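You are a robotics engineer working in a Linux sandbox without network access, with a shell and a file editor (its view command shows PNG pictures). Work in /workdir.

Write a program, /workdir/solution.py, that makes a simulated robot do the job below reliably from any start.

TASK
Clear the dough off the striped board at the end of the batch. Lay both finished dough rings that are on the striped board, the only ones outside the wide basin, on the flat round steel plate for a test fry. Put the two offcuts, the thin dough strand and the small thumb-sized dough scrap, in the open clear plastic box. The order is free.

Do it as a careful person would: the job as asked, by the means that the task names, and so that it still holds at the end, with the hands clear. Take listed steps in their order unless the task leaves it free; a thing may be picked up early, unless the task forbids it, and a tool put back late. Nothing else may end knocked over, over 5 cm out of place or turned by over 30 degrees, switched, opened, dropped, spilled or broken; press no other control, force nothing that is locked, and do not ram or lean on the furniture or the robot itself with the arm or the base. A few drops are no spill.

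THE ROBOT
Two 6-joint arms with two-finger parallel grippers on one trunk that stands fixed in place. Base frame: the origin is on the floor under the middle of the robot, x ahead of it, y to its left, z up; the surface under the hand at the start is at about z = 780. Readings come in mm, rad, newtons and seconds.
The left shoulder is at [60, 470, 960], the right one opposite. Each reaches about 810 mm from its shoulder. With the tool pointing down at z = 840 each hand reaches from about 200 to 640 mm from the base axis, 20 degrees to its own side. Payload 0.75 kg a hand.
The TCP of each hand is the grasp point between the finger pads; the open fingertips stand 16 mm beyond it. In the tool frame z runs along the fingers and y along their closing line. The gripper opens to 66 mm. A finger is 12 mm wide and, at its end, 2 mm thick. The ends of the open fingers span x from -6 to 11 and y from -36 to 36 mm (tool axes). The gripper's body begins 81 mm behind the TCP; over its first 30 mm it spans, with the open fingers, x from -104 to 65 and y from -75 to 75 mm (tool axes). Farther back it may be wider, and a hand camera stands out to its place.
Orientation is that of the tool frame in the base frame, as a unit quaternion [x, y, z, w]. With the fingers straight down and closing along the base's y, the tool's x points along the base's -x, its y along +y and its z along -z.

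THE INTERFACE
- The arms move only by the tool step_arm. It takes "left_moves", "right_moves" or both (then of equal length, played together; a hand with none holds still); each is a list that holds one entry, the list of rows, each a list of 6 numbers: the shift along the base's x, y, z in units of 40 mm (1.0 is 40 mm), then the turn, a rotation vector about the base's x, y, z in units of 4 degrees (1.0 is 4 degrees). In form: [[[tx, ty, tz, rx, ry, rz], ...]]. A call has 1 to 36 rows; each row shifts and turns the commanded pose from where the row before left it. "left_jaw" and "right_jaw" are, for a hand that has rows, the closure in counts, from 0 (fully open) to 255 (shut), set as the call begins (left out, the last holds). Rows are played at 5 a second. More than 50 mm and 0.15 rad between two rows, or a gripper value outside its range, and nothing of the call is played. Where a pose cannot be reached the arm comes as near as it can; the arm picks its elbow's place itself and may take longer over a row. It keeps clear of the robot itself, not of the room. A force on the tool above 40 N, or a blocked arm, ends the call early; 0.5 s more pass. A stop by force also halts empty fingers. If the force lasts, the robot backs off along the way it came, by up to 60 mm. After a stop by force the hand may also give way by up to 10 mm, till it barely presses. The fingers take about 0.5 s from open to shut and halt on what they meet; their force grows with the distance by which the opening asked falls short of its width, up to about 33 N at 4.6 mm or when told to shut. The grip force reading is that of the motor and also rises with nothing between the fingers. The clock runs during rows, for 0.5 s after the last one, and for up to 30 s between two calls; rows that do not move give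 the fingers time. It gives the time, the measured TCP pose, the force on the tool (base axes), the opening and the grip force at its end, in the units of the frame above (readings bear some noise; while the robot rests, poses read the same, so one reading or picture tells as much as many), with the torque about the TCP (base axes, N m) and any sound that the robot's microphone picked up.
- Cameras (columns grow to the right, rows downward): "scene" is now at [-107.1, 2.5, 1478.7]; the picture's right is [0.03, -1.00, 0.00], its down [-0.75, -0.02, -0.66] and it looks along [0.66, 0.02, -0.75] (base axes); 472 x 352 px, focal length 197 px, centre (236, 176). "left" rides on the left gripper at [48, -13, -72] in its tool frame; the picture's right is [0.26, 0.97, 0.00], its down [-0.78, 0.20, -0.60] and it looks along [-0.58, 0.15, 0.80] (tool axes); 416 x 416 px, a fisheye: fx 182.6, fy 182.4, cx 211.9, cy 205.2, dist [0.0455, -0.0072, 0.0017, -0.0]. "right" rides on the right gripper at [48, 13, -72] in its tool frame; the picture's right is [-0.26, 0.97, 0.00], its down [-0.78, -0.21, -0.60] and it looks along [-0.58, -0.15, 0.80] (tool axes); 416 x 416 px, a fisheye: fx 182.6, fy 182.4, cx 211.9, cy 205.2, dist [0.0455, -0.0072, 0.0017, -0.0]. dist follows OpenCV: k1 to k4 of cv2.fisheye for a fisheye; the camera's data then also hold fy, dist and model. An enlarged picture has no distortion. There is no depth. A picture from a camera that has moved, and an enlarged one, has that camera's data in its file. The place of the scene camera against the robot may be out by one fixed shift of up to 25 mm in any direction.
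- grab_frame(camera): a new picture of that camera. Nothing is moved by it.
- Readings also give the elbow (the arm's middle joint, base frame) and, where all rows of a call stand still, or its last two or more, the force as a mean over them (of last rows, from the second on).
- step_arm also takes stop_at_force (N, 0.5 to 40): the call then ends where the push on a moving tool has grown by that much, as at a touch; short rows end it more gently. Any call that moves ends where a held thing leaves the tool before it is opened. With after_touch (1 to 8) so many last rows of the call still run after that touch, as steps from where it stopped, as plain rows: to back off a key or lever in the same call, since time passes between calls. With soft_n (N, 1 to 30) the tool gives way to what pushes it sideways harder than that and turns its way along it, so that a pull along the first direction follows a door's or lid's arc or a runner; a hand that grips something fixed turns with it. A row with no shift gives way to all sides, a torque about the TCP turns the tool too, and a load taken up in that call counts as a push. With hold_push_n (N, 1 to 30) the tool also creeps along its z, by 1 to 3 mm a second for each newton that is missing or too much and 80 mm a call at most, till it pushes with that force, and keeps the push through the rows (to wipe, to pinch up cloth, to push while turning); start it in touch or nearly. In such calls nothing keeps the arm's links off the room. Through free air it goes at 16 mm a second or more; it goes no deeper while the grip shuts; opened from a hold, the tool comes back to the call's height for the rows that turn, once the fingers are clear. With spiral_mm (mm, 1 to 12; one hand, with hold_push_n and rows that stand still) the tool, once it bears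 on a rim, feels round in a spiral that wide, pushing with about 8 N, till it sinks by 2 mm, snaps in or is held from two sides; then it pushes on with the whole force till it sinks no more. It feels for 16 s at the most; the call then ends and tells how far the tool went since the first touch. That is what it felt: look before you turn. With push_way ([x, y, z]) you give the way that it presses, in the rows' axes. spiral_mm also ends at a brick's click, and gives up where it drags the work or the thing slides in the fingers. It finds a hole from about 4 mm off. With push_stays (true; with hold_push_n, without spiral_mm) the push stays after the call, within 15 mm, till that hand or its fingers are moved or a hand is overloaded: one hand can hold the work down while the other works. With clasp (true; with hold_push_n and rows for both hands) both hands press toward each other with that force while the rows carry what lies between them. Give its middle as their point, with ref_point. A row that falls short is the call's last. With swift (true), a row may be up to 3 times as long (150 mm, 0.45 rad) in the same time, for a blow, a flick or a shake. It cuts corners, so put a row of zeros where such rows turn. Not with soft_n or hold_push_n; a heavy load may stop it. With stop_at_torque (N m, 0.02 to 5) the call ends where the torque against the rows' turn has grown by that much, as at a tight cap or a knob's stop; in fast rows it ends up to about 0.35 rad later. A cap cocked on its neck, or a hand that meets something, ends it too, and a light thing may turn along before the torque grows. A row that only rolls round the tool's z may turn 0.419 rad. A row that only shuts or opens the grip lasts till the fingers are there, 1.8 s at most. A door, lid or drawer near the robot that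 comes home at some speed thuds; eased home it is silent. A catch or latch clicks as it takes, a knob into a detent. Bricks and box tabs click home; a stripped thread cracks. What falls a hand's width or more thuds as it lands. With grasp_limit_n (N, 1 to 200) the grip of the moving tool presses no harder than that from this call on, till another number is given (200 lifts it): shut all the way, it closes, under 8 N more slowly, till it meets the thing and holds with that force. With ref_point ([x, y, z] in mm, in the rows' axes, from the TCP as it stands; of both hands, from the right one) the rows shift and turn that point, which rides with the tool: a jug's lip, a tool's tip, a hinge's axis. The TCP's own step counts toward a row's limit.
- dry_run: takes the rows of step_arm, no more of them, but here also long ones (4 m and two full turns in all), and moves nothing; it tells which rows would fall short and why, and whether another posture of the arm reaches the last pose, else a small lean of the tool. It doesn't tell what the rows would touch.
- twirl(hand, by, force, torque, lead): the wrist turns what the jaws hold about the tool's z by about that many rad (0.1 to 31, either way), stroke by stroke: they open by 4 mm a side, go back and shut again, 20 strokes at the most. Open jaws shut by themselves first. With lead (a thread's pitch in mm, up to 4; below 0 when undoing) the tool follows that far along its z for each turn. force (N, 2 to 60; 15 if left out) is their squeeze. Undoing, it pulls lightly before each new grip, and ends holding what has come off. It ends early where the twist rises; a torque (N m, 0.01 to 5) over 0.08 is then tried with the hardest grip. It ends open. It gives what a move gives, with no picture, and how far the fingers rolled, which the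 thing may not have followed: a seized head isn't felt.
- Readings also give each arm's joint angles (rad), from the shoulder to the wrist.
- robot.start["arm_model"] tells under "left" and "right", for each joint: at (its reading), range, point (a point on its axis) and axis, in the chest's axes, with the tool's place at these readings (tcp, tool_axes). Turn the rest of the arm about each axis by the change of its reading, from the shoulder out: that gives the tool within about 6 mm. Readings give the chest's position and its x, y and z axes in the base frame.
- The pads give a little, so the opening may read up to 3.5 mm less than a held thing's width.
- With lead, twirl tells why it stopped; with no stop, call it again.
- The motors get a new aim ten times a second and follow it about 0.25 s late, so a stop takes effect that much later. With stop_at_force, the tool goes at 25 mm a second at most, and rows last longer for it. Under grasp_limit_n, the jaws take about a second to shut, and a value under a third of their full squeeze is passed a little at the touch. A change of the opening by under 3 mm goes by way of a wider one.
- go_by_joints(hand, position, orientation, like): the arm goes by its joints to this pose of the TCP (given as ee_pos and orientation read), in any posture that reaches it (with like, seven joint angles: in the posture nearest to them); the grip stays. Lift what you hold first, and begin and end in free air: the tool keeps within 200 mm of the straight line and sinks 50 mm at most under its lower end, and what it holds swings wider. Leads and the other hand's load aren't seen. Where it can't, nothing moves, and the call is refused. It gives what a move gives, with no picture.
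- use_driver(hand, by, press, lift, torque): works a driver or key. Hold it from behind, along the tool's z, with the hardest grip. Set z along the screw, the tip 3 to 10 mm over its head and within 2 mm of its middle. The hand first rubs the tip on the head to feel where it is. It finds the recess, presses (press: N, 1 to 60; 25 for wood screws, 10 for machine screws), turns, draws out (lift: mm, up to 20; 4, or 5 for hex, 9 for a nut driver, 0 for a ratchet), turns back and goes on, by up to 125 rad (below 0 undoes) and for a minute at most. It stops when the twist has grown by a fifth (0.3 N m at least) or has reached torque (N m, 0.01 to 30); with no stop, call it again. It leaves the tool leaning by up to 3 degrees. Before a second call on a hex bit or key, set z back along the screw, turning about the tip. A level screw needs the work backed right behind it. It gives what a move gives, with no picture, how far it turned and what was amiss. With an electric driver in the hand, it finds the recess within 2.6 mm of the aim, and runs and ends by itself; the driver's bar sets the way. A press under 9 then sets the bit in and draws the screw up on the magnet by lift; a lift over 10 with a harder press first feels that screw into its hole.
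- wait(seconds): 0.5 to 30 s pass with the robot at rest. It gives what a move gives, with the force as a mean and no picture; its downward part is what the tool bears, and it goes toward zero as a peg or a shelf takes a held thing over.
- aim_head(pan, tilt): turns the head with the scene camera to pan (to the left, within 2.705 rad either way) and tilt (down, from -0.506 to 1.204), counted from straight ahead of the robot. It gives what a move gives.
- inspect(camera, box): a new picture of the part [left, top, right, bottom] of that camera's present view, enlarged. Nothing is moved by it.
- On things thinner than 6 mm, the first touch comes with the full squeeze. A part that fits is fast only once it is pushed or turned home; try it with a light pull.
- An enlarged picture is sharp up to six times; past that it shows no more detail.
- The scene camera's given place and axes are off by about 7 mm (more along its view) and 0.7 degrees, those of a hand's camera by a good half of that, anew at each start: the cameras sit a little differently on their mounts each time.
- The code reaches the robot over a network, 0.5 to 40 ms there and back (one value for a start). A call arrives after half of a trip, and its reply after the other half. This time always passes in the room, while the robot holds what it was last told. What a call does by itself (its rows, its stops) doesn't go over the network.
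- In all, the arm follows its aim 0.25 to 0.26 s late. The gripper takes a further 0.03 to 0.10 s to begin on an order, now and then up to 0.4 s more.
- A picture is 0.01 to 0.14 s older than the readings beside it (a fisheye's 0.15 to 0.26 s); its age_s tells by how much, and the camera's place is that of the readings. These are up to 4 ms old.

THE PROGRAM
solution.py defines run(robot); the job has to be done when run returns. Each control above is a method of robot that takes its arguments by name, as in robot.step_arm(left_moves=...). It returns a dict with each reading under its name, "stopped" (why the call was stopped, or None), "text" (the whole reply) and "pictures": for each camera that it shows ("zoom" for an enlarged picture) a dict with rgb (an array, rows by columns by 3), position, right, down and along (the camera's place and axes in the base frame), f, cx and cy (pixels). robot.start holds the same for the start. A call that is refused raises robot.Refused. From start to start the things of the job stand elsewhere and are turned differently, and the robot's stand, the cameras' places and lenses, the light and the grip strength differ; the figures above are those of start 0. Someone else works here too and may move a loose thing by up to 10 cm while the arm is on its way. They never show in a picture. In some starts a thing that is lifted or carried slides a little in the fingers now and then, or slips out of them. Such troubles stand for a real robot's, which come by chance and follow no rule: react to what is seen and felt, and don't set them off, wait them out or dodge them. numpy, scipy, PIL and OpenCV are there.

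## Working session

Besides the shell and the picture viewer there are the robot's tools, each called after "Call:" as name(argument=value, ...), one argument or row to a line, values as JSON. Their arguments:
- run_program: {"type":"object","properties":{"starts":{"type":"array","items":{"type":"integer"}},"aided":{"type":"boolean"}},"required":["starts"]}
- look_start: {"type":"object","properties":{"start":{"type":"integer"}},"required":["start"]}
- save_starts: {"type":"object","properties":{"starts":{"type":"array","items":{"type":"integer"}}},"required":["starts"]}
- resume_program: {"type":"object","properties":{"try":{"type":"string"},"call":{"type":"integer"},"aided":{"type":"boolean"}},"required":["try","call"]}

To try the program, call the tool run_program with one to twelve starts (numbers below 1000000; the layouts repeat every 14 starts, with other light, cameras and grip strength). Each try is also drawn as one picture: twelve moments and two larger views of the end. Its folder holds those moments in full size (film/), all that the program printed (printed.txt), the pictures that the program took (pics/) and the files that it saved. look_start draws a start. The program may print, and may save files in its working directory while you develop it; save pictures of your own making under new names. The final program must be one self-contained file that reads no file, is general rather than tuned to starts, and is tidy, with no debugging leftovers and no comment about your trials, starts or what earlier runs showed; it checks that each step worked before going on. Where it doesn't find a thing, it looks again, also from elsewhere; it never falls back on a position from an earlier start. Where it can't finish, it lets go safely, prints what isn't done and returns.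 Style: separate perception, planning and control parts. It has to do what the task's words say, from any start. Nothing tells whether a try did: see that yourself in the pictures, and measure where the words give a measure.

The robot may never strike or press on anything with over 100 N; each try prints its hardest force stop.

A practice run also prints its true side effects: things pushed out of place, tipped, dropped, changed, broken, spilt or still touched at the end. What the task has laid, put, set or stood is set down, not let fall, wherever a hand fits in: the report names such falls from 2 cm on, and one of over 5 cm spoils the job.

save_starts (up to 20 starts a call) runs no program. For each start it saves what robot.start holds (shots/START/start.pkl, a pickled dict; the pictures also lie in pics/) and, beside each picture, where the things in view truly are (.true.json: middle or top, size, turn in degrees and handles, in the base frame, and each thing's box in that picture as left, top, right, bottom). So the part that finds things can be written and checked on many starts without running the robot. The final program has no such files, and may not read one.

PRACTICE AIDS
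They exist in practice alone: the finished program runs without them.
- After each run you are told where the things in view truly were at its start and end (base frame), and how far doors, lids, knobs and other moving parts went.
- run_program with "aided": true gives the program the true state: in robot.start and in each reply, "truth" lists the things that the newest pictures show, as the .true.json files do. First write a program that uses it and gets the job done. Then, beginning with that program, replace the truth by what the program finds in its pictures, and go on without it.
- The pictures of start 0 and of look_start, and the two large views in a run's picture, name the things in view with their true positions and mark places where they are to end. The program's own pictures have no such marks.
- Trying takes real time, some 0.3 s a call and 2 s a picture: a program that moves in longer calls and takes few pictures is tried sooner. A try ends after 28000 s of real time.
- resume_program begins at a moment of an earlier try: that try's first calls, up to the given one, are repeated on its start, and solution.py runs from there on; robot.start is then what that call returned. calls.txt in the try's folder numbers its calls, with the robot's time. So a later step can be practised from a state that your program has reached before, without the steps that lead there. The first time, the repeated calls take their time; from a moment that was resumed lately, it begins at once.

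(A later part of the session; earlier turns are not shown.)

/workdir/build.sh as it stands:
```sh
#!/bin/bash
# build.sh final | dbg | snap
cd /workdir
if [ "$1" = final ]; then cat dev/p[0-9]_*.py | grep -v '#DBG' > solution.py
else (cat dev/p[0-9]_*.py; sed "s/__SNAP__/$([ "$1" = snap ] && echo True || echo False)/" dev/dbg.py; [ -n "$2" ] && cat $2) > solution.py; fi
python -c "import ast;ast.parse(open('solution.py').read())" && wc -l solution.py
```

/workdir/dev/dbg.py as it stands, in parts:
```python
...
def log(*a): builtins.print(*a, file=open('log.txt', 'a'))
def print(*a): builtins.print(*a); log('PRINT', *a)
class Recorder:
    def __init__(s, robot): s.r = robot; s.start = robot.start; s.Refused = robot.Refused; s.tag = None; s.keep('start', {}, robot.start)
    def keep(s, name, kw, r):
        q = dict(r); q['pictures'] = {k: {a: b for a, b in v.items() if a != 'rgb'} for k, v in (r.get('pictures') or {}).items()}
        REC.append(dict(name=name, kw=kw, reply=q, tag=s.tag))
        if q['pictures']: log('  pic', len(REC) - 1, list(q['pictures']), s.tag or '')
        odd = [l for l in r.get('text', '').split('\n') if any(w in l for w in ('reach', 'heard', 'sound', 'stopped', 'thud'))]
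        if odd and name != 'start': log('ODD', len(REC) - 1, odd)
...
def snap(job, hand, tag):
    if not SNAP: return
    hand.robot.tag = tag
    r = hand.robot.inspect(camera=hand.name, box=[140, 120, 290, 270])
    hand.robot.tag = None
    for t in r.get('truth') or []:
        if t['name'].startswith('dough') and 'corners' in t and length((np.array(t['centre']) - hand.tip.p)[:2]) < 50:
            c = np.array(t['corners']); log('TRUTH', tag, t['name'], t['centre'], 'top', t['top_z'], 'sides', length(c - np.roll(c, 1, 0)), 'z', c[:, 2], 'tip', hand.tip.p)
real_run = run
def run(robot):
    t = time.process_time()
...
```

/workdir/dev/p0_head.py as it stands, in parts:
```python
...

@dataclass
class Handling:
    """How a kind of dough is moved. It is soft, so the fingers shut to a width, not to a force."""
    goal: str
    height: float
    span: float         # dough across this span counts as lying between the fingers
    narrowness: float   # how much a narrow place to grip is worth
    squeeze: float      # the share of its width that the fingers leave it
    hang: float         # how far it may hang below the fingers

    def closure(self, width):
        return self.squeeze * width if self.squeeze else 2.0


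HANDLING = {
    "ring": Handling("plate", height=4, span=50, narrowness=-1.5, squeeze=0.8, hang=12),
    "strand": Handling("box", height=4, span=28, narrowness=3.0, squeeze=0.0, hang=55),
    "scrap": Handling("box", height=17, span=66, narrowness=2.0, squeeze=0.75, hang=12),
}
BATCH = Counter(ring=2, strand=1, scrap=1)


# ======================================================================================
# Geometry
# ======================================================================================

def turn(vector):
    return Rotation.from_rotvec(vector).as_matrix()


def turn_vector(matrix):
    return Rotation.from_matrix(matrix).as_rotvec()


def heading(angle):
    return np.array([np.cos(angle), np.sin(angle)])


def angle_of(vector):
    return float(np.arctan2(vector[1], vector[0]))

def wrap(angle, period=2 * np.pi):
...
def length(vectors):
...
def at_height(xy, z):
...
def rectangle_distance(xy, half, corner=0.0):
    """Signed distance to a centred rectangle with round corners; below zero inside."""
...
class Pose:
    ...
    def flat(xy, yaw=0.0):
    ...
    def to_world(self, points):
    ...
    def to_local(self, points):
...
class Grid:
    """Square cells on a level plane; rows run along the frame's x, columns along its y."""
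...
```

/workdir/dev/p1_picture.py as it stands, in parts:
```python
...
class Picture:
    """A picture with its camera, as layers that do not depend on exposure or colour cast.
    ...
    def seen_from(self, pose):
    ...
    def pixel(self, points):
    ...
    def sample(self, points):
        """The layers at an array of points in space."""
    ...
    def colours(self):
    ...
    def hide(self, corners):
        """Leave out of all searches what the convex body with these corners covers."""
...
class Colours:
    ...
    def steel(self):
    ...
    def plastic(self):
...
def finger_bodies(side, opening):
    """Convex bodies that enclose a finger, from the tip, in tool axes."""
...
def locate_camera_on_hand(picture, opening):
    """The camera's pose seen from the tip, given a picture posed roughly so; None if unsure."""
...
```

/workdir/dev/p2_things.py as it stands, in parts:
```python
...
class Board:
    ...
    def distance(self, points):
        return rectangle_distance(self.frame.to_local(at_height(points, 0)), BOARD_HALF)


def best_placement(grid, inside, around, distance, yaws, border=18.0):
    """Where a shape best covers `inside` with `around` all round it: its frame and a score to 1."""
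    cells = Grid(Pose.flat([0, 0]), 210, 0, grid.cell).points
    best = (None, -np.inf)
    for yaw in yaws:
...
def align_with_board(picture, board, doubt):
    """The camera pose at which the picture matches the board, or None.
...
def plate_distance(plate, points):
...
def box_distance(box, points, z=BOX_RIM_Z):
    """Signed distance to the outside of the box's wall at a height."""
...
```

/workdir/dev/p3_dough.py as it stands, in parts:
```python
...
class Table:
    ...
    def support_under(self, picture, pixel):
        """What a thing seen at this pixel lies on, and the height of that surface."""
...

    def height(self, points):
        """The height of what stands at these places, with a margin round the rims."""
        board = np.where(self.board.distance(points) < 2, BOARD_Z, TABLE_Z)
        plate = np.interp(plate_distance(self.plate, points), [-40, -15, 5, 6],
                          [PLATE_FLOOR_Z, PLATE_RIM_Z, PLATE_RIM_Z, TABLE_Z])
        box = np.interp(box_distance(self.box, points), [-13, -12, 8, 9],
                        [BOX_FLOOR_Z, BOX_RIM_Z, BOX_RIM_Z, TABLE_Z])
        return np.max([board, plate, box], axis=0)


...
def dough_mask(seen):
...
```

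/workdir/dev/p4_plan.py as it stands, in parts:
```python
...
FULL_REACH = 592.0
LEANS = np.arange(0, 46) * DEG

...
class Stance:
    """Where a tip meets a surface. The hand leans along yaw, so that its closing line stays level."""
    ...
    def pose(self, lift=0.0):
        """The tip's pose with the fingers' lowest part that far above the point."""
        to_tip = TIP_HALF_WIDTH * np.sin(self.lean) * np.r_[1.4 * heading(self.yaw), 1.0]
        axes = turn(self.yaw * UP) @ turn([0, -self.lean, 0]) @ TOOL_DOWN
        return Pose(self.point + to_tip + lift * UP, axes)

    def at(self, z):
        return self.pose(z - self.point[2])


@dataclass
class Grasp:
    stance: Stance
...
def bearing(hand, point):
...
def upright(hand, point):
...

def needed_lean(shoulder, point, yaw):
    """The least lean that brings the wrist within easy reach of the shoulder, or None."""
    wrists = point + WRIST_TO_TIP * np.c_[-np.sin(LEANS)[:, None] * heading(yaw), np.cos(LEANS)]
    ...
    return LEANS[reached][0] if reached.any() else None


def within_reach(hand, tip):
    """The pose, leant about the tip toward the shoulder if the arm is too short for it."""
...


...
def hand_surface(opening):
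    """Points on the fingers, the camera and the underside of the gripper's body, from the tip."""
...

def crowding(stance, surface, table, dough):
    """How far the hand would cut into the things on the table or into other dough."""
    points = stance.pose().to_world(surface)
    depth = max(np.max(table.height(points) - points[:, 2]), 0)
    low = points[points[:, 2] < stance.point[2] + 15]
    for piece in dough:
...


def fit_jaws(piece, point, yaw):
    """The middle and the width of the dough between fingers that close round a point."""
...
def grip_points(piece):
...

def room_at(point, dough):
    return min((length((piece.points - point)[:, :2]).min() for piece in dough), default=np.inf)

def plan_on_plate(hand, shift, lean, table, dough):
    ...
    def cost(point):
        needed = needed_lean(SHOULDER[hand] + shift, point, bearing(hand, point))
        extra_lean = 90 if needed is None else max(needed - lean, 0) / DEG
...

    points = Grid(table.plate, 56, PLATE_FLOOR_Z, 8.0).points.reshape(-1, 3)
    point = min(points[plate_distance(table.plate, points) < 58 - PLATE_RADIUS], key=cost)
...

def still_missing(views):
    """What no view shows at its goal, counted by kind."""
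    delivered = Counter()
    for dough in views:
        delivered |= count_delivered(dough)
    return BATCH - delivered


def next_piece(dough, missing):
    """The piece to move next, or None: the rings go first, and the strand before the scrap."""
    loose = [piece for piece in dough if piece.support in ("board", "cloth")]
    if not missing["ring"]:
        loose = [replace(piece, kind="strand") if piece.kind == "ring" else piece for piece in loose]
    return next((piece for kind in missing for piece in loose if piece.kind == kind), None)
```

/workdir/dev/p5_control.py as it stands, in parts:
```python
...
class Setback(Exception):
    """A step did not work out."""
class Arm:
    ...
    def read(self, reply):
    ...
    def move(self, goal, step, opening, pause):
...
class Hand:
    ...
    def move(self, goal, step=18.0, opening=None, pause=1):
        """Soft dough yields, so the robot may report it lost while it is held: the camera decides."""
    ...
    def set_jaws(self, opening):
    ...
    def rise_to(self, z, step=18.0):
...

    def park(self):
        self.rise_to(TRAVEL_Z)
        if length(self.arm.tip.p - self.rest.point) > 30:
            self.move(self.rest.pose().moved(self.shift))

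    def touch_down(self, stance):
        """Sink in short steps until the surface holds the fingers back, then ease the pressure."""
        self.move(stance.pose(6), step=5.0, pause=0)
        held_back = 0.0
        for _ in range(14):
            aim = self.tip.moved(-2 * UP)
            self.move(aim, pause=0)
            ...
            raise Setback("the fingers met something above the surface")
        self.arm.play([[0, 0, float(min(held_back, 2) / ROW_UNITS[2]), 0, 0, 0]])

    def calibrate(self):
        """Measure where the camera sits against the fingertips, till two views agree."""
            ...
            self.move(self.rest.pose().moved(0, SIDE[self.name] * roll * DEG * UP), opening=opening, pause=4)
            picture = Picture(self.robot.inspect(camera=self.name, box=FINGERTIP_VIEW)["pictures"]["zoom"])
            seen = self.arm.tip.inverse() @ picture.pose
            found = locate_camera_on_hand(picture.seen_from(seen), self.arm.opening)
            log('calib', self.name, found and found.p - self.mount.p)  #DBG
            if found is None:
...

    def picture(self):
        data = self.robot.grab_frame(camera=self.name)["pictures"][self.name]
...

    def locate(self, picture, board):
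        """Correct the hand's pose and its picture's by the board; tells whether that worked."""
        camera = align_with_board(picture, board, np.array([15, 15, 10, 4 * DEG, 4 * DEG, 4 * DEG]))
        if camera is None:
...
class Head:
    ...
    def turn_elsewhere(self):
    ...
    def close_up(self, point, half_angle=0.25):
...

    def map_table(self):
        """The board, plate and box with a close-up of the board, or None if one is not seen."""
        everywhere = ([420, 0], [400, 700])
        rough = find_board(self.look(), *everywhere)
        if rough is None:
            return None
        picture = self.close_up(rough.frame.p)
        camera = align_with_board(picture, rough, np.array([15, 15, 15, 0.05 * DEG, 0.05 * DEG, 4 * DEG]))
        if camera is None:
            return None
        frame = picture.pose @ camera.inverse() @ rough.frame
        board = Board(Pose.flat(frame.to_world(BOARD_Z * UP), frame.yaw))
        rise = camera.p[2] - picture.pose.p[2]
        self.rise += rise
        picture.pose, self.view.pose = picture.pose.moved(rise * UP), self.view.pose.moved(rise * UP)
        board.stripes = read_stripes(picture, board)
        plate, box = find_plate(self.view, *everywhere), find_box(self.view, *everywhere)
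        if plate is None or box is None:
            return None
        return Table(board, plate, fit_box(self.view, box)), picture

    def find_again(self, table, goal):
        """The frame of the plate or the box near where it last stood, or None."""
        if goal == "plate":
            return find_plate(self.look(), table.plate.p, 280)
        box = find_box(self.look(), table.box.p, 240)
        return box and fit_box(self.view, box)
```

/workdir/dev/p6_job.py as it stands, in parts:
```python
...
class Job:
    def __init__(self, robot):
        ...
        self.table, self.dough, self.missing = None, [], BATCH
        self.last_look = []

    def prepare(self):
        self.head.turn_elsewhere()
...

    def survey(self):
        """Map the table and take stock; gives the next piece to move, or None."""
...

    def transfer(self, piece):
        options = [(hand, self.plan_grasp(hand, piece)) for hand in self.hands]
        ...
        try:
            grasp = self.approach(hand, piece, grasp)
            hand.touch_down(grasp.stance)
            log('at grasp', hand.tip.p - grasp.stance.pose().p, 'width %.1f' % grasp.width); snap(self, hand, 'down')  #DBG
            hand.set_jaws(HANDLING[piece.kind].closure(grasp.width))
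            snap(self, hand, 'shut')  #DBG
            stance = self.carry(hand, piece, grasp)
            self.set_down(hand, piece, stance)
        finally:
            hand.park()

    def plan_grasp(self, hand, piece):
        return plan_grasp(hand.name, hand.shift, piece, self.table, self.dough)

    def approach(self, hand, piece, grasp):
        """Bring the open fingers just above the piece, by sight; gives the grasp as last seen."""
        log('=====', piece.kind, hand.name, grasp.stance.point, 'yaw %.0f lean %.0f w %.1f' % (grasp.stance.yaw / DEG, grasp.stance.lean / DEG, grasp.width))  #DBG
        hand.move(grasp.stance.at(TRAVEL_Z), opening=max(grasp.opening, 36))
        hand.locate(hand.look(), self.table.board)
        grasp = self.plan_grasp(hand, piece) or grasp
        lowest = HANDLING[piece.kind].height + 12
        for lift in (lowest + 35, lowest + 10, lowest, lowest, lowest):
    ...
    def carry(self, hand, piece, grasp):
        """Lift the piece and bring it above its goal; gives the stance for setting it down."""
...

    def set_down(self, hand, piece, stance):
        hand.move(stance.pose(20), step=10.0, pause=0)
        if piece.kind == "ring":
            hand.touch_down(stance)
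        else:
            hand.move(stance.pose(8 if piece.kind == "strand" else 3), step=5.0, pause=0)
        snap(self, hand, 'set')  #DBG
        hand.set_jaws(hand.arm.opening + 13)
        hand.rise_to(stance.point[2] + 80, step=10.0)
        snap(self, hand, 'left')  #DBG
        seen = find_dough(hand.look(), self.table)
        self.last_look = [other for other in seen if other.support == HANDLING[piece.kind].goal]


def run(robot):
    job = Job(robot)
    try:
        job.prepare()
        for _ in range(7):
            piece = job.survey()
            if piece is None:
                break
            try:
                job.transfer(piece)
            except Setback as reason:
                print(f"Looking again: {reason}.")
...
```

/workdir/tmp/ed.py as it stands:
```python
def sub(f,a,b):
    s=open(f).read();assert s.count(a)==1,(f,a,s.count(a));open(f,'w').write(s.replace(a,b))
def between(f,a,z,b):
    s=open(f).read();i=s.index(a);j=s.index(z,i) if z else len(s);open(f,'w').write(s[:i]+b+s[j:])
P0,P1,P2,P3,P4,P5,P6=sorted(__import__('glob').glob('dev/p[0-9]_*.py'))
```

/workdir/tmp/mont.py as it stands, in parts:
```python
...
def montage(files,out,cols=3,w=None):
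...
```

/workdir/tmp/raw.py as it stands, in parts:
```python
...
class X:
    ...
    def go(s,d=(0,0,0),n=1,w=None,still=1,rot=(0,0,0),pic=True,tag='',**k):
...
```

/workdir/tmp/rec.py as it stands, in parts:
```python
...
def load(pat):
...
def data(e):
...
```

Call:
resume_program(
  try="010_start11",
  call=54,
  aided=true,
)

```text
start 11: the program ran to its end; ended at 72 s after 22 calls; force stops 0; side effects: none; picture: runs/012_start11/film.png
truly, at the start (base frame, mm): dough ring middle [560.0, 10.0, 798.0]; steel plate top [400.0, 170.0, 784.0], turned -90.0 degrees; dough ring middle [480.0, 10.0, 798.0]; dough strand middle [541.0, -140.0, 798.0]; food box middle [319.0, -33.0, 810.0], turned -174.0 degrees; dough scrap middle [498.0, -221.0, 804.0]; pail lid middle [600.0, 420.0, 1048.0], turned -90.0 degrees; pail handle middle [536.0, 502.0, 982.0], turned to -0.0 degrees (shut 0.0, open 200.0); steel plate middle [400.0, 170.0, 792.0], turned -90.0 degrees; white pail middle [600.0, 420.0, 916.0], turned -90.0 degrees; striped board middle [540.0, -107.0, 788.0], turned -90.0 degrees; hanging ring middle [537.0, 55.0, 785.0], turned to -0.4 degrees (shut -1.0, open 100.0); small steel dish middle [774.0, 300.0, 869.0], turned -90.0 degrees; small steel tin lid middle [773.0, 305.0, 846.0], turned -90.0 degrees; bottle cap middle [340.0, 700.0, 1028.0], turned -90.0 degrees; small steel tin middle [773.0, 305.0, 815.0], turned -90.0 degrees
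truly, at the end (base frame, mm): dough ring middle [371.0, 178.0, 786.0]; steel plate top [395.0, 168.0, 784.0], turned -90.0 degrees; food box middle [319.0, -33.0, 810.0], turned -174.0 degrees; dough scrap middle [498.0, -220.0, 804.0]; steel plate middle [395.0, 168.0, 792.0], turned -90.0 degrees; hanging ring middle [537.0, 55.0, 785.0], turned to -0.4 degrees (shut -1.0, open 100.0); white pail middle [600.0, 420.0, 916.0], turned -90.0 degrees; striped board middle [540.0, -107.0, 788.0], turned -90.0 degrees; pail handle middle [536.0, 502.0, 982.0], turned to -0.0 degrees (shut 0.0, open 200.0); pail lid middle [600.0, 420.0, 1048.0], turned -90.0 degrees; lid middle [400.0, -570.0, 798.0], turned -90.0 degrees; small steel tin middle [773.0, 305.0, 815.0], turned -90.0 degrees; small steel tin lid middle [773.0, 305.0, 846.0], turned -90.0 degrees; small steel dish middle [774.0, 300.0, 869.0], turned -90.0 degrees
truly, parts that move: pail handle turns from 0 (shut) to 200 (open) degrees: -0 at the start, -0 to -0 on the way, -0 at the end; hanging ring turns from -1 (shut) to 100 (open) degrees: -0.4 at the start, -0.4 to -0.4 on the way, -0.4 at the end
 (0, 0, 0) None [367.7, 169.2, 803.9] 3.9  [([374.0, 176.0, 786.0], 788.0)]
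 (0, 0, 25) None [361.0, 175.1, 810.3] -7.9  [([372.0, 178.0, 786.0], 788.0)]
 (0, 0, 5) None [360.6, 175.0, 815.1] -8.3  [([372.0, 178.0, 786.0], 788.0)]
 (0, 0, 5) None [360.0, 175.2, 819.2] -8.7  [([372.0, 178.0, 786.0], 788.0)]
 (0, 0, 10) None [359.6, 175.4, 827.4] -9.2  [([372.0, 178.0, 786.0], 788.0)]
 (0, 0, 10) None [359.1, 174.1, 837.6] -9.9  [([372.0, 178.0, 786.0], 788.0)]
 (0, 0, 0) None [360.4, 173.4, 839.8] -6.9  [([372.0, 178.0, 786.0], 788.0)]
 (0, 0, 0) 60 [360.5, 173.6, 840.1] -7.5  [([372.0, 178.0, 786.0], 788.0)]
 (0, 0, 0) 30 [360.7, 173.4, 840.3] -8.4  [([372.0, 178.0, 786.0], 788.0)]
 (0, 0, -55) None [366.3, 167.6, 804.1] 5.9  [([372.0, 177.0, 786.0], 788.0)]
 (0, 0, 45) None [359.4, 175.2, 827.9] -8.3  [([371.0, 178.0, 786.0], 788.0)]
```

```bash
cd /workdir && python tmp/mont.py 6 250 $(ls runs/012_start11/pics/*zoom.png | tail -11)
```

```text
(no output)
```

View /workdir/tmp/o.jpg

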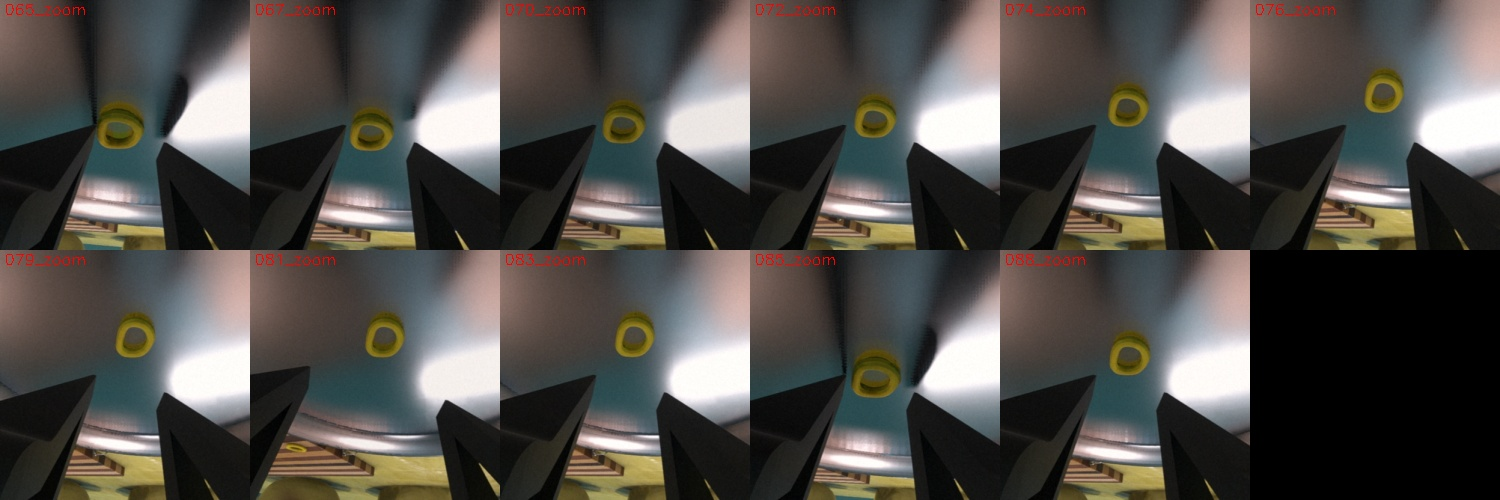

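```bash
cd /workdir && cat tmp/raw.py - > solution.py <<'EOF'
def run(robot):
    x=X(robot,'left')
    x.go(still=1);x.go((0,0,-70),5);x.go(w=66,still=3);x.go(w=30,still=3);x.go((0,0,-12),2);x.go((0,0,-8),2);x.go((0,0,-6),2);x.go((0,0,-4),2);x.go(w=60,still=3)
    x.go((0,0,45),4);x.go((0,0,30),4)
EOF
```

```text
(no output)
```

Call:
resume_program(
  try="010_start11",
  call=55,
  aided=true,
)

```text
start 11: the program ran to its end; ended at 71 s after 22 calls; force stops 0; side effects: none; picture: runs/013_start11/film.png
truly, at the start (base frame, mm): dough ring middle [560.0, 10.0, 798.0]; steel plate top [400.0, 170.0, 784.0], turned -90.0 degrees; dough ring middle [480.0, 10.0, 798.0]; dough strand middle [541.0, -140.0, 798.0]; food box middle [319.0, -33.0, 810.0], turned -174.0 degrees; dough scrap middle [498.0, -221.0, 804.0]; pail lid middle [600.0, 420.0, 1048.0], turned -90.0 degrees; pail handle middle [536.0, 502.0, 982.0], turned to -0.0 degrees (shut 0.0, open 200.0); steel plate middle [400.0, 170.0, 792.0], turned -90.0 degrees; white pail middle [600.0, 420.0, 916.0], turned -90.0 degrees; striped board middle [540.0, -107.0, 788.0], turned -90.0 degrees; hanging ring middle [537.0, 55.0, 785.0], turned to -0.4 degrees (shut -1.0, open 100.0); small steel dish middle [774.0, 300.0, 869.0], turned -90.0 degrees; small steel tin lid middle [773.0, 305.0, 846.0], turned -90.0 degrees; bottle cap middle [340.0, 700.0, 1028.0], turned -90.0 degrees; small steel tin middle [773.0, 305.0, 815.0], turned -90.0 degrees
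truly, at the end (base frame, mm): dough ring middle [355.0, 130.0, 786.0]; steel plate top [389.0, 159.0, 784.0], turned -89.0 degrees; dough ring middle [481.0, 11.0, 798.0]; dough strand middle [541.0, -140.0, 798.0]; food box middle [319.0, -33.0, 810.0], turned -174.0 degrees; dough scrap middle [498.0, -220.0, 804.0]; steel plate middle [389.0, 159.0, 792.0], turned -89.0 degrees; hanging ring middle [537.0, 55.0, 785.0], turned to -0.4 degrees (shut -1.0, open 100.0); white pail middle [600.0, 420.0, 916.0], turned -90.0 degrees; striped board middle [540.0, -107.0, 788.0], turned -90.0 degrees; pail handle middle [536.0, 502.0, 982.0], turned to -0.0 degrees (shut 0.0, open 200.0); pail lid middle [600.0, 420.0, 1048.0], turned -90.0 degrees; lid middle [400.0, -570.0, 798.0], turned -90.0 degrees; small steel dish middle [774.0, 300.0, 869.0], turned -90.0 degrees; small steel tin lid middle [773.0, 305.0, 846.0], turned -90.0 degrees; small steel tin middle [773.0, 305.0, 815.0], turned -90.0 degrees
truly, parts that move: pail handle turns from 0 (shut) to 200 (open) degrees: -0 at the start, -0 to -0 on the way, -0 at the end; hanging ring turns from -1 (shut) to 100 (open) degrees: -0.4 at the start, -0.4 to -0.4 on the way, -0.4 at the end
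 (0, 0, 0) None [367.4, 170.7, 881.4] -9.5  [([362.0, 167.0, 850.0], 860.0)]
 (0, 0, -70) None [371.3, 165.4, 829.0] 3.5  [([371.0, 164.0, 798.0], 808.0)]
 (0, 0, 0) 66 [370.5, 165.8, 828.6] 1.7  [([363.0, 138.0, 786.0], 788.0)]
 (0, 0, 0) 30 [370.1, 165.7, 827.7] 2.6  [([363.0, 138.0, 786.0], 788.0)]
 (0, 0, -12) None [370.1, 165.0, 816.5] 1.7  [([363.0, 138.0, 786.0], 788.0)]
 (0, 0, -8) None [370.3, 165.7, 807.1] 3.0  [([363.0, 138.0, 786.0], 788.0)]
 (0, 0, -6) None [369.7, 165.3, 801.7] 4.2  [([363.0, 138.0, 786.0], 788.0)]
 (0, 0, -4) None [371.0, 163.9, 801.1] 9.6  [([363.0, 137.0, 786.0], 788.0)]
 (0, 0, 0) 60 [373.1, 164.9, 801.2] 8.9  [([357.0, 128.0, 786.0], 788.0)]
 (0, 0, 45) None [365.0, 171.2, 825.0] -7.3  [([355.0, 130.0, 786.0], 788.0)]
 (0, 0, 30) None [364.7, 171.7, 856.3] -9.8  [([355.0, 130.0, 786.0], 788.0)]
```

```bash
cd /workdir && python tmp/mont.py 6 200 $(ls runs/013_start11/pics/*zoom.png | tail -11)
```

```text
(no output)
```

View /workdir/tmp/o.jpg

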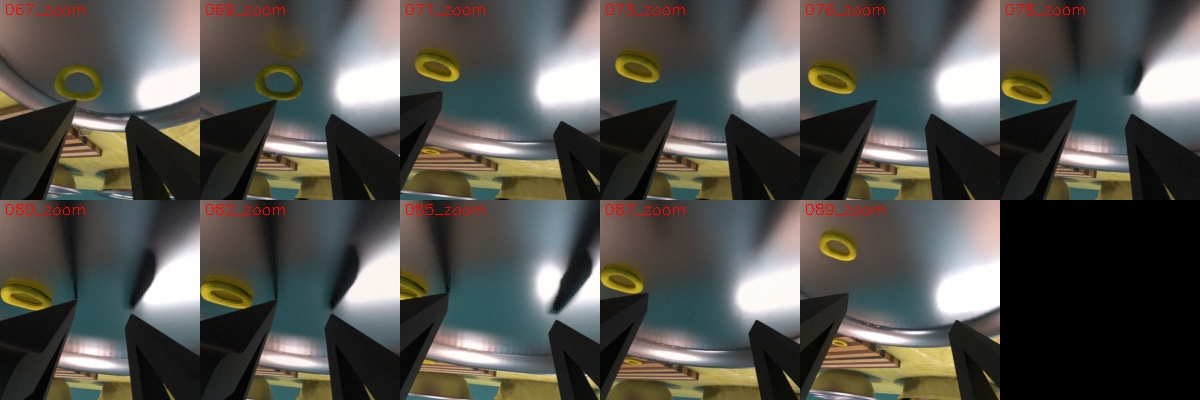

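```bash
cd /workdir && cat > tmp/ld.py <<'EOF'
import sys,glob,pickle,json,time;sys.path[:0]=['dev','tmp']
exec(''.join(l for f in sorted(glob.glob('dev/p[0-9]_*.py')) for l in open(f) if '#DBG' not in l))
np.set_printoptions(precision=1,suppress=True,linewidth=200)
from mont import montage
from rec import load,data
def truth(s,name): return [t for t in json.load(open(f'shots/{s%14}/pics/000_scene.true.json'))['things'] if t['name']==name and 'centre' in t][0]
EOF
cat > tmp/d.py <<'EOF'
exec(open('tmp/ld.py').read())
np.set_printoptions(precision=2)
ims=[]
for run in('010_start11','010_start0','010_start1'):
    R=load(run)
    for cam in('left','right','scene'):
        c=np.array([Picture(data(e)).cloth for e in R if e['name']=='grab_frame' and e['kw']['camera']==cam])
        print(run,cam,c[0],c.min(0),c.max(0))
    if run=='010_start11':
        for i in(39,42):
            p=Picture(data(R[i]));m=(p.blue<-0.3)[150:210,190:250];print(p.cloth,[np.percentile(l[150:210,190:250][m],[10,50,90]) for l in(p.red,p.blue,p.light)])
        continue
    idx=[i for i,e in enumerate(R) if e['tag']=='left'][2:]
    for i in idx:
        js=[j for j in range(i,i+12) if j<len(R) and 'file' in R[j]]
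        for j in (js[0],js[5]):
            d=data(R[j]);p=Picture(d,Picture(data(R[js[1 if j==i else 2]])).cloth);im=d['rgb'][...,::-1].copy();ims.append(im)
            v=cv2.applyColorMap(np.uint8(np.clip((p.blue+0.8)/1.2,0,1)*255),cv2.COLORMAP_JET);v[(dough_mask(p.colours())>0)]=255;ims.append(v)
montage(ims,'tmp/o.jpg',4,330)
EOF
python tmp/d.py
```

```text
010_start11 left [ 0.09 -0.56] [ 0.09 -0.59] [ 0.1  -0.49]
010_start11 right [ 0.03 -0.5 ] [ 0.03 -0.5 ] [ 0.03 -0.5 ]
010_start11 scene [ 0.05 -0.56] [ 0.05 -0.56] [ 0.05 -0.56]
[np.float32(0.09696436), np.float32(-0.51409054)] [array([-0.05,  0.02,  0.07]), array([-0.97, -0.75, -0.41]), array([4.37, 4.56, 4.67])]
[np.float32(0.09168053), np.float32(-0.491686)] [array([-0.12, -0.03,  0.04]), array([-0.64, -0.5 , -0.34]), array([4.55, 4.65, 4.76])]
010_start0 left [ 0.04 -0.46] [ 0.04 -0.46] [ 0.04 -0.46]
010_start0 right [ 0.04 -0.47] [ 0.03 -0.54] [ 0.08 -0.47]
010_start0 scene [ 0.08 -0.58] [ 0.08 -0.58] [ 0.08 -0.57]
010_start1 left [ 0.03 -0.54] [ 0.02 -0.55] [ 0.03 -0.52]
010_start1 right [ 0.05 -0.56] [ 0.05 -0.59] [ 0.06 -0.5 ]
010_start1 scene [ 0.04 -0.59] [ 0.04 -0.59] [ 0.04 -0.58]
```

View /workdir/tmp/o.jpg

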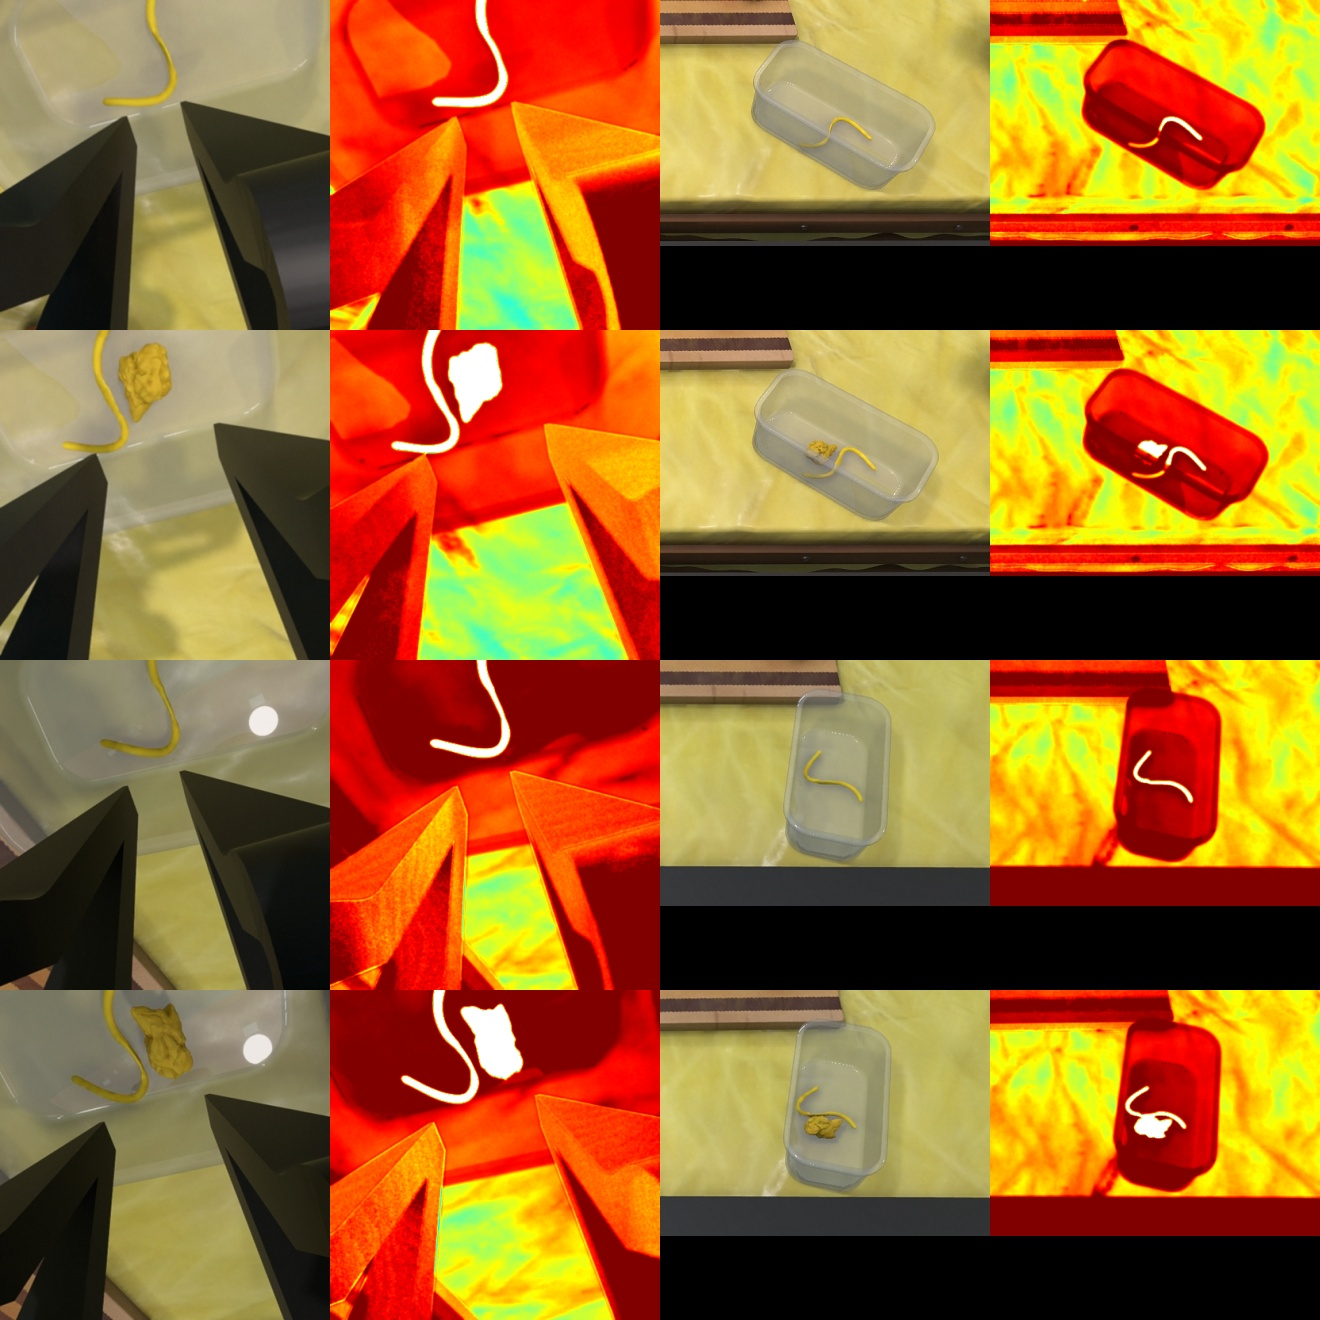

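```bash
cd /workdir && python - <<'EOF'
exec(open('tmp/ed.py').read())
between(P3,"@dataclass\nclass Piece",None,'''@dataclass
class Piece:
    """A bit of dough: its points cover it at half its height; whole tells if all of it is in view."""
    kind: str
    points: np.ndarray
    support: str
    floor: float
    whole: bool

    @property
    def centre(self):
        if self.kind == "ring":
            return at_height(cv2.minAreaRect(np.float32(self.points[:, :2]))[0], self.points[0, 2])
        return self.points.mean(axis=0)


def dough_blobs(picture, table):
    """Masks of the patches that are a deeper yellow than the cloth, or than the box's plastic."""
    seen = picture.colours()
    pixels = np.moveaxis(np.indices(seen.blue.shape), 0, -1)[..., ::-1]
    blue = seen.blue - 0.38 * (box_distance(table.box, picture.point(pixels, BOX_FLOOR_Z), BOX_FLOOR_Z) < -5)
    hue = seen.usable & (seen.red > -0.1) & (seen.red < 0.24)
    sure = hue & (blue < -0.42) & (seen.light > 4.0) & ((seen.blue < -0.42) | (seen.red > 0.04))
    likely = cv2.morphologyEx(np.uint8(hue & (blue < -0.27)), cv2.MORPH_CLOSE, np.ones((3, 3)))
    labels, count = ndimage.label(likely, np.ones((3, 3)))
    sizes, sure_sizes = (np.bincount(labels[mask], minlength=count + 1) for mask in (likely > 0, sure))
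    return [labels == label for label in np.flatnonzero((sure_sizes >= 5) & (sure_sizes > 0.2 * sizes))]


def find_dough(picture, table):
    """The dough on and round the board, the plate and the box, but not that in other vessels."""
    seen, pieces = picture.colours(), []
    for blob in dough_blobs(picture, table):
        middle = np.argwhere(blob).mean(axis=0)[::-1]
        support, floor = table.support_under(picture, middle)
        grid = Grid(Pose.flat(picture.point(middle, floor + 2)), 80, floor + 2, 1.0)
        away = ndimage.distance_transform_edt(~blob)
        among_steel = seen.steel()[(away > 2) & (away < 12)].mean() > 0.5
        if support == "cloth" and (among_steel or table.distance(grid.frame.p) > 110):
            continue
        whole = np.pad(seen.usable[2:-2, 2:-2], 2)[away < 2].all()
        uv = np.float32(picture.pixel(grid.points))
        shape = cv2.remap(np.float32(blob), uv[..., 0], uv[..., 1], cv2.INTER_LINEAR) > 0.5
        for kind, cells in split_by_kind(shape):
            points = picture.point(uv[cells], floor + HANDLING[kind].height / 2)
            pieces.append(Piece(kind, points, support, floor, whole))
    return pieces


def split_by_kind(shape):
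    """The pieces in a top view of dough with cells of 1 mm, as pairs of kind and cells."""
    def near(cells, reach):
        return shape & (ndimage.distance_transform_edt(~cells) < reach)

    def extent(cells):
        return max(cv2.minAreaRect(np.float32(np.argwhere(cells)))[1])

    if shape.sum() > 2500:
        return []
    parts, rest = [], shape
    depth = ndimage.distance_transform_edt(shape)
    if shape.sum() > 420 and depth.max() > 7:
        parts.append(("scrap", near(depth > 6, 14)))
        rest = rest & ~parts[-1][1]
    holes, count = ndimage.label(ndimage.binary_fill_holes(rest) & ~rest)
    for hole in (holes == label + 1 for label in range(count)):
        if hole.sum() > 25 and extent(hole) < 26:
            parts.append(("ring", near(hole, 8)))
            rest = rest & ~parts[-1][1]
    if rest.sum() > (140 if parts else 50) and extent(rest) > 15:
        parts.append(("strand" if extent(rest) > 38 else "ring", rest))
    return parts


def same_piece(piece, dough):
    """The piece as a newer view shows it, or None if it is gone from its place."""
    if piece.kind == "strand":
        parts = [other for other in dough if other.kind != "scrap"
                 and np.median(length(other.points[::5, None] - piece.points[::5]).min(axis=1)) < 11]
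    else:
        parts = sorted(dough, key=lambda other: length(other.centre - piece.centre))[:1]
        parts = [other for other in parts if length((other.centre - piece.centre)[:2]) < 16]
    return replace(piece, points=np.concatenate([part.points for part in parts])) if parts else None


def dough_at_fingertips(picture, opening):
    """Whether a picture that is posed from the tip shows dough at the end of either finger."""
    ends = [Grid(Pose.flat([-3, side * opening / 2]), [13, 5], -1, 0.5).points for side in (-1, 1)]
    seen = picture.sample(np.concatenate(ends))
    dough = seen.usable & (np.abs(seen.red - 0.03) < 0.22) & (seen.blue < -0.37)
    log('held area', dough.sum() / 4)  #DBG
    return dough.sum() > 20

''')
sub(P3,'''    def height(self, points):''','''    def distance(self, point):
        return min(self.board.distance(point), plate_distance(self.plate, point), box_distance(self.box, point))

    def height(self, points):''')

between(P4,"def plan_grasp","def room_at",'''def plan_grasp(hand, shift, piece, table, dough, failed):
    """The best grasp of a piece for a hand whose readings are off by shift, or None.

    Grasps like those in `failed` come last.
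    """
    def candidates(near, roll):
        yaw = bearing(hand, near) + roll
        point, width = fit_jaws(piece, near, yaw)
        if point is None:
            return
        leans = reaching_leans(shoulder, point, yaw)
        for lean in sorted({*leans[np.argsort(np.abs(leans - preferred))[:1]], *np.intersect1d(leans, LEANS[::15])}):
            stance = Stance(point, yaw, lean)
            cost = ((preferred + abs(lean - preferred)) / DEG + 3 * roll ** 2 + length((point - piece.centre)[:2])
                    + HANDLING[piece.kind].narrowness * width + 25 * sum(stance.is_like(other) for other in failed))
            yield Grasp(stance, width, cost)

    shoulder, preferred = SHOULDER[hand] + shift, 0.0
    if piece.kind == "ring":
        ahead = bearing(hand, table.plate.p)
        leans = reaching_leans(shoulder, at_height(table.plate.p[:2] - 35 * heading(ahead), PLATE_FLOOR_Z), ahead)
        if not len(leans):
            return None
        preferred = np.abs(leans).min()
    grasps = [grasp for near in grip_points(piece) for roll in np.arange(-90, 91, 10) * DEG
              for grasp in candidates(near, roll)]
    others = [other for other in dough if other.whole and length(other.centre - piece.centre) > 15]
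    best = None
    for grasp in sorted(grasps, key=lambda grasp: grasp.cost):
        if best and grasp.cost > best.cost:
            break
        grasp.cost += 8 * crowding(grasp, table, others)
        best = grasp if not best or grasp.cost < best.cost else best
    return best


''')
between(P4,"def needed_lean","def within_reach",'''def reaching_leans(shoulder, point, yaw):
    """The leans that bring the wrist within easy reach of the shoulder."""
    wrists = point + WRIST_TO_TIP * np.c_[-np.sin(LEANS)[:, None] * heading(yaw), np.cos(LEANS)]
    return LEANS[length(wrists + 25 * UP - shoulder) < EASY_REACH]


''')
sub(P4,"LEANS = np.arange(0, 46) * DEG","LEANS = np.arange(-30, 46) * DEG")
sub(P4,"to_tip = TIP_HALF_WIDTH * np.sin(self.lean) * np.r_[1.4 * heading(self.yaw), 1.0]","to_tip = TIP_HALF_WIDTH * np.sin(self.lean) * np.r_[1.4 * heading(self.yaw), np.sign(self.lean)]")
sub(P4,'''        return self.pose(z - self.point[2])
''','''        return self.pose(z - self.point[2])

    def is_like(self, other):
        return length(self.point - other.point) < 12 and abs(wrap(self.yaw - other.yaw, np.pi)) < 25 * DEG
''')
sub(P4,'''def crowding(stance, surface, table, dough):''','''def crowding(grasp, table, dough):''')
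sub(P4,"points = stance.pose().to_world(surface)","points = grasp.stance.pose().to_world(hand_surface(grasp.opening))")
sub(P4,"< stance.point[2] + 15]","< grasp.stance.point[2] + 15]")
between(P4,"        needed = needed_lean(SHOULDER[hand] + shift, point","    points = Grid(table.plate",'''        leans = reaching_leans(SHOULDER[hand] + shift, point, bearing(hand, point))
        extra_lean = np.min(np.abs(leans - lean), initial=np.pi) / DEG
        off_centre = length((point - table.plate.p)[:2])
        return (3 * max(42 - room_at(point, dough), 0) + 3 * extra_lean + abs(off_centre - 25)
                + 0.1 * length(point - SHOULDER[hand]))

''')
between(P4,"def still_missing",None,'''def still_missing(views):
    """What no view shows at its goal, counted by kind. Whatever is on the plate counts as a ring."""
    delivered = Counter()
    for dough in views:
        delivered |= Counter(ring=sum(piece.support == "plate" and len(piece.points) > 120 for piece in dough))
        delivered |= Counter(piece.kind for piece in dough if piece.support == "box" and piece.kind != "ring")
    return BATCH - delivered


def next_piece(dough, missing):
    """The piece to move next, or None: the rings go first, and the strand before the scrap."""
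    loose = [piece for piece in dough if piece.whole and piece.support in ("board", "cloth")]
    return next((piece for kind in missing for piece in loose if piece.kind == kind), None)

''')

between(P5,"    def picture(self):","    def locate(",'''    def fingertip_picture(self):
        """A close-up of the fingertips, posed from the tip."""
        data = self.robot.inspect(camera=self.name, box=FINGERTIP_VIEW)["pictures"]["zoom"]
        picture = Picture(data, self.cloth)
        return picture.seen_from(Pose(self.mount.p, self.arm.tip.R.T @ picture.pose.R))

    def holds_dough(self):
        self.robot.tag = 'hold'; held = dough_at_fingertips(self.fingertip_picture(), self.arm.opening); self.robot.tag = None; return held  #DBG
        return dough_at_fingertips(self.fingertip_picture(), self.arm.opening)

    def look(self):
        """A picture posed in the map, without the fingers."""
        data = self.robot.grab_frame(camera=self.name)["pictures"][self.name]
        picture = Picture(data, self.cloth).seen_from(self.mount)
        for side in (-1, 1):
            for body in finger_bodies(side, self.arm.opening):
                picture.hide(body)
        return picture.seen_from(self.tip @ self.mount)

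''')
between(P5,"            picture = Picture(self.robot.inspect(camera=self.name, box=FINGERTIP_VIEW)","            log('calib'",'''            found = locate_camera_on_hand(self.fingertip_picture(), self.arm.opening)
''')
sub(P5,"def touch_down(self, stance):","def touch_down(self, stance, ease):")
sub(P5,"float(min(held_back, 2) / ROW_UNITS[2])","float((held_back + ease) / ROW_UNITS[2])")

between(P6,"    def survey(self):","    def transfer",'''    def map_table(self):
        """Find the board, the plate and the box; gives a close-up of each."""
        for _ in range(6):
            found = self.head.map_table()
            if found:
                self.table, picture = found
                log('TABLE', self.table.board.frame.p[:2], self.table.plate.p[:2], self.table.box.p[:2], round(self.table.box.yaw / DEG), 'rise %.1f' % self.head.rise)  #DBG
                return [picture] + [self.head.close_up(frame.p, 0.21) for frame in (self.table.plate, self.table.box)]
            log('map failed')  #DBG
            self.head.turn_elsewhere()
        raise Setback("the board, the plate or the box is not to be seen")

    def search(self):
        """Further pictures: close-ups of the table all round, then each hand's views from above."""
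        board, plate, box = self.table.board.frame.p, self.table.plate.p, self.table.box.p
        for offset in itertools.product((-160, 60), (-250, 50, 350), [0]):
            yield self.head.close_up(board + offset)
        for hand in self.hands[::-1]:
            for place in (board, (board + box) / 2, box, (box + plate) / 2, plate, (plate + board) / 2):
                hand.move(upright(hand.name, place).at(TRAVEL_Z + 15), opening=FULL_OPENING)
                picture = hand.look()
                hand.locate(picture, self.table.board)
                yield picture
            hand.park()

    def survey(self):
        """Map the table and take stock; gives the next piece to move, or None."""
        self.park()
        views = [find_dough(picture, self.table) for picture in self.map_table()] + [self.last_look]
        self.last_look, further = [], self.search()
        while True:
            self.dough, self.missing = sum(views, []), still_missing(views)
            piece = next_piece(self.dough, self.missing)
            picture = next(further, None) if self.missing and not piece else None
            if picture is None:
                log('VIEWS', [[(p.kind, p.support, len(p.points), int(p.whole), p.centre[:2].round().astype(int).tolist()) for p in v] for v in views], dict(self.missing))  #DBG
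                self.park()
                return piece
            views.append(find_dough(picture, self.table))

''')
between(P6,"    def prepare(self):","    def map_table",'''    def park(self):
        for hand in self.hands:
            hand.park()

    def prepare(self):
        self.head.turn_elsewhere()
        self.park()
        for hand in self.hands:
            hand.calibrate()

''')
sub(P6,"self.last_look = []\n\n    def park","self.last_look, self.failed = [], []\n\n    def park")
between(P6,"        try:\n            grasp = self.approach","    def approach",'''        grasp = self.approach(hand, piece, grasp)
        self.failed.append(grasp.stance)
        hand.touch_down(grasp.stance, ease=0.0)
        log('at grasp', hand.tip.p - grasp.stance.pose().p, 'width %.1f' % grasp.width); snap(self, hand, 'down')  #DBG
        hand.set_jaws(HANDLING[piece.kind].closure(grasp.width))
        self.set_down(hand, piece, self.carry(hand, piece, grasp))
        self.failed.clear()

    def plan_grasp(self, hand, piece):
        return plan_grasp(hand.name, hand.shift, piece, self.table, self.dough, self.failed)

''')
sub(P6,'''        hand.move(grasp.stance.at(TRAVEL_Z), opening=max(grasp.opening, 36))
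        hand.locate(hand.look(), self.table.board)
        grasp = self.plan_grasp(hand, piece) or grasp
''','''        board = self.table.board
        for point in (board.nearest(grasp.stance.point), at_height(board.frame.p, BOARD_Z)):
            hand.move(replace(grasp.stance, point=point).at(TRAVEL_Z), opening=max(grasp.opening, 36))
            if hand.locate(hand.look(), board):
                break
        else:
            raise Setback(f"the {hand.name} hand does not see the board where it was")
        grasp = self.plan_grasp(hand, piece) or grasp
        if length((hand.tip.p - grasp.stance.point)[:2]) > 40 or piece.support != "board":
            hand.move(grasp.stance.at(TRAVEL_Z))
''')
sub(P2,'''        return rectangle_distance(self.frame.to_local(at_height(points, 0)), BOARD_HALF)
''','''        return rectangle_distance(self.frame.to_local(at_height(points, 0)), BOARD_HALF)

    def nearest(self, point):
        """The nearest point well inside the board's top."""
        local = np.clip(self.frame.to_local(point)[:2], 25 - BOARD_HALF, BOARD_HALF - 25)
        return self.frame.to_world(at_height(local, BOARD_Z))
''')
sub(P5,'''        camera = align_with_board(picture, board, np.array([15, 15, 10,''','''        if board.distance(self.tip.p) > 25:
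            return False
        camera = align_with_board(picture, board, np.array([15, 15, 10,''')
between(P6,"    def set_down(","def run(",'''    def set_down(self, hand, piece, stance):
        """Let go at the surface. Dough that sticks to a finger comes off when the jaws snap open."""
        hand.move(stance.pose(20), step=10.0, pause=0)
        if piece.kind == "ring":
            hand.touch_down(stance, ease=6.0)
        else:
            hand.move(stance.pose(5), step=5.0, pause=0)
        snap(self, hand, 'set')  #DBG
        opening = hand.arm.opening + 18
        hand.set_jaws(opening)
        for _ in range(3):
            hand.rise_to(stance.point[2] + 35, step=8.0)
            if not hand.holds_dough():
                break
            log('STUCK')  #DBG
            hand.move(stance.pose(9), step=8.0, pause=0)
            hand.set_jaws(min(opening + 20, FULL_OPENING))
            hand.set_jaws(opening + 4)
        hand.rise_to(stance.point[2] + 80)
        snap(self, hand, 'left')  #DBG
        seen = find_dough(hand.look(), self.table)
        self.last_look = [other for other in seen if other.support == HANDLING[piece.kind].goal]


''')
sub('dev/dbg.py',"        if q['pictures']: log(","""        for t in r.get('truth') or []:
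            if 'centre' in t and t['name'] in ('dough strand', 'dough scrap', 'steel plate', 'food box', 'striped board') and q['pictures']:
                old = s.seen.get(t['name']); s.seen[t['name']] = t['centre']
                if old and length(np.array(old) - t['centre']) > 12: log('MOVED', t['name'], old, t['centre'])
        if q['pictures']: log(""")
sub('dev/dbg.py',"s.tag = None; s.keep","s.tag = None; s.seen = {}; s.keep")
EOF
./build.sh snap
```

```text
1301 solution.py
```

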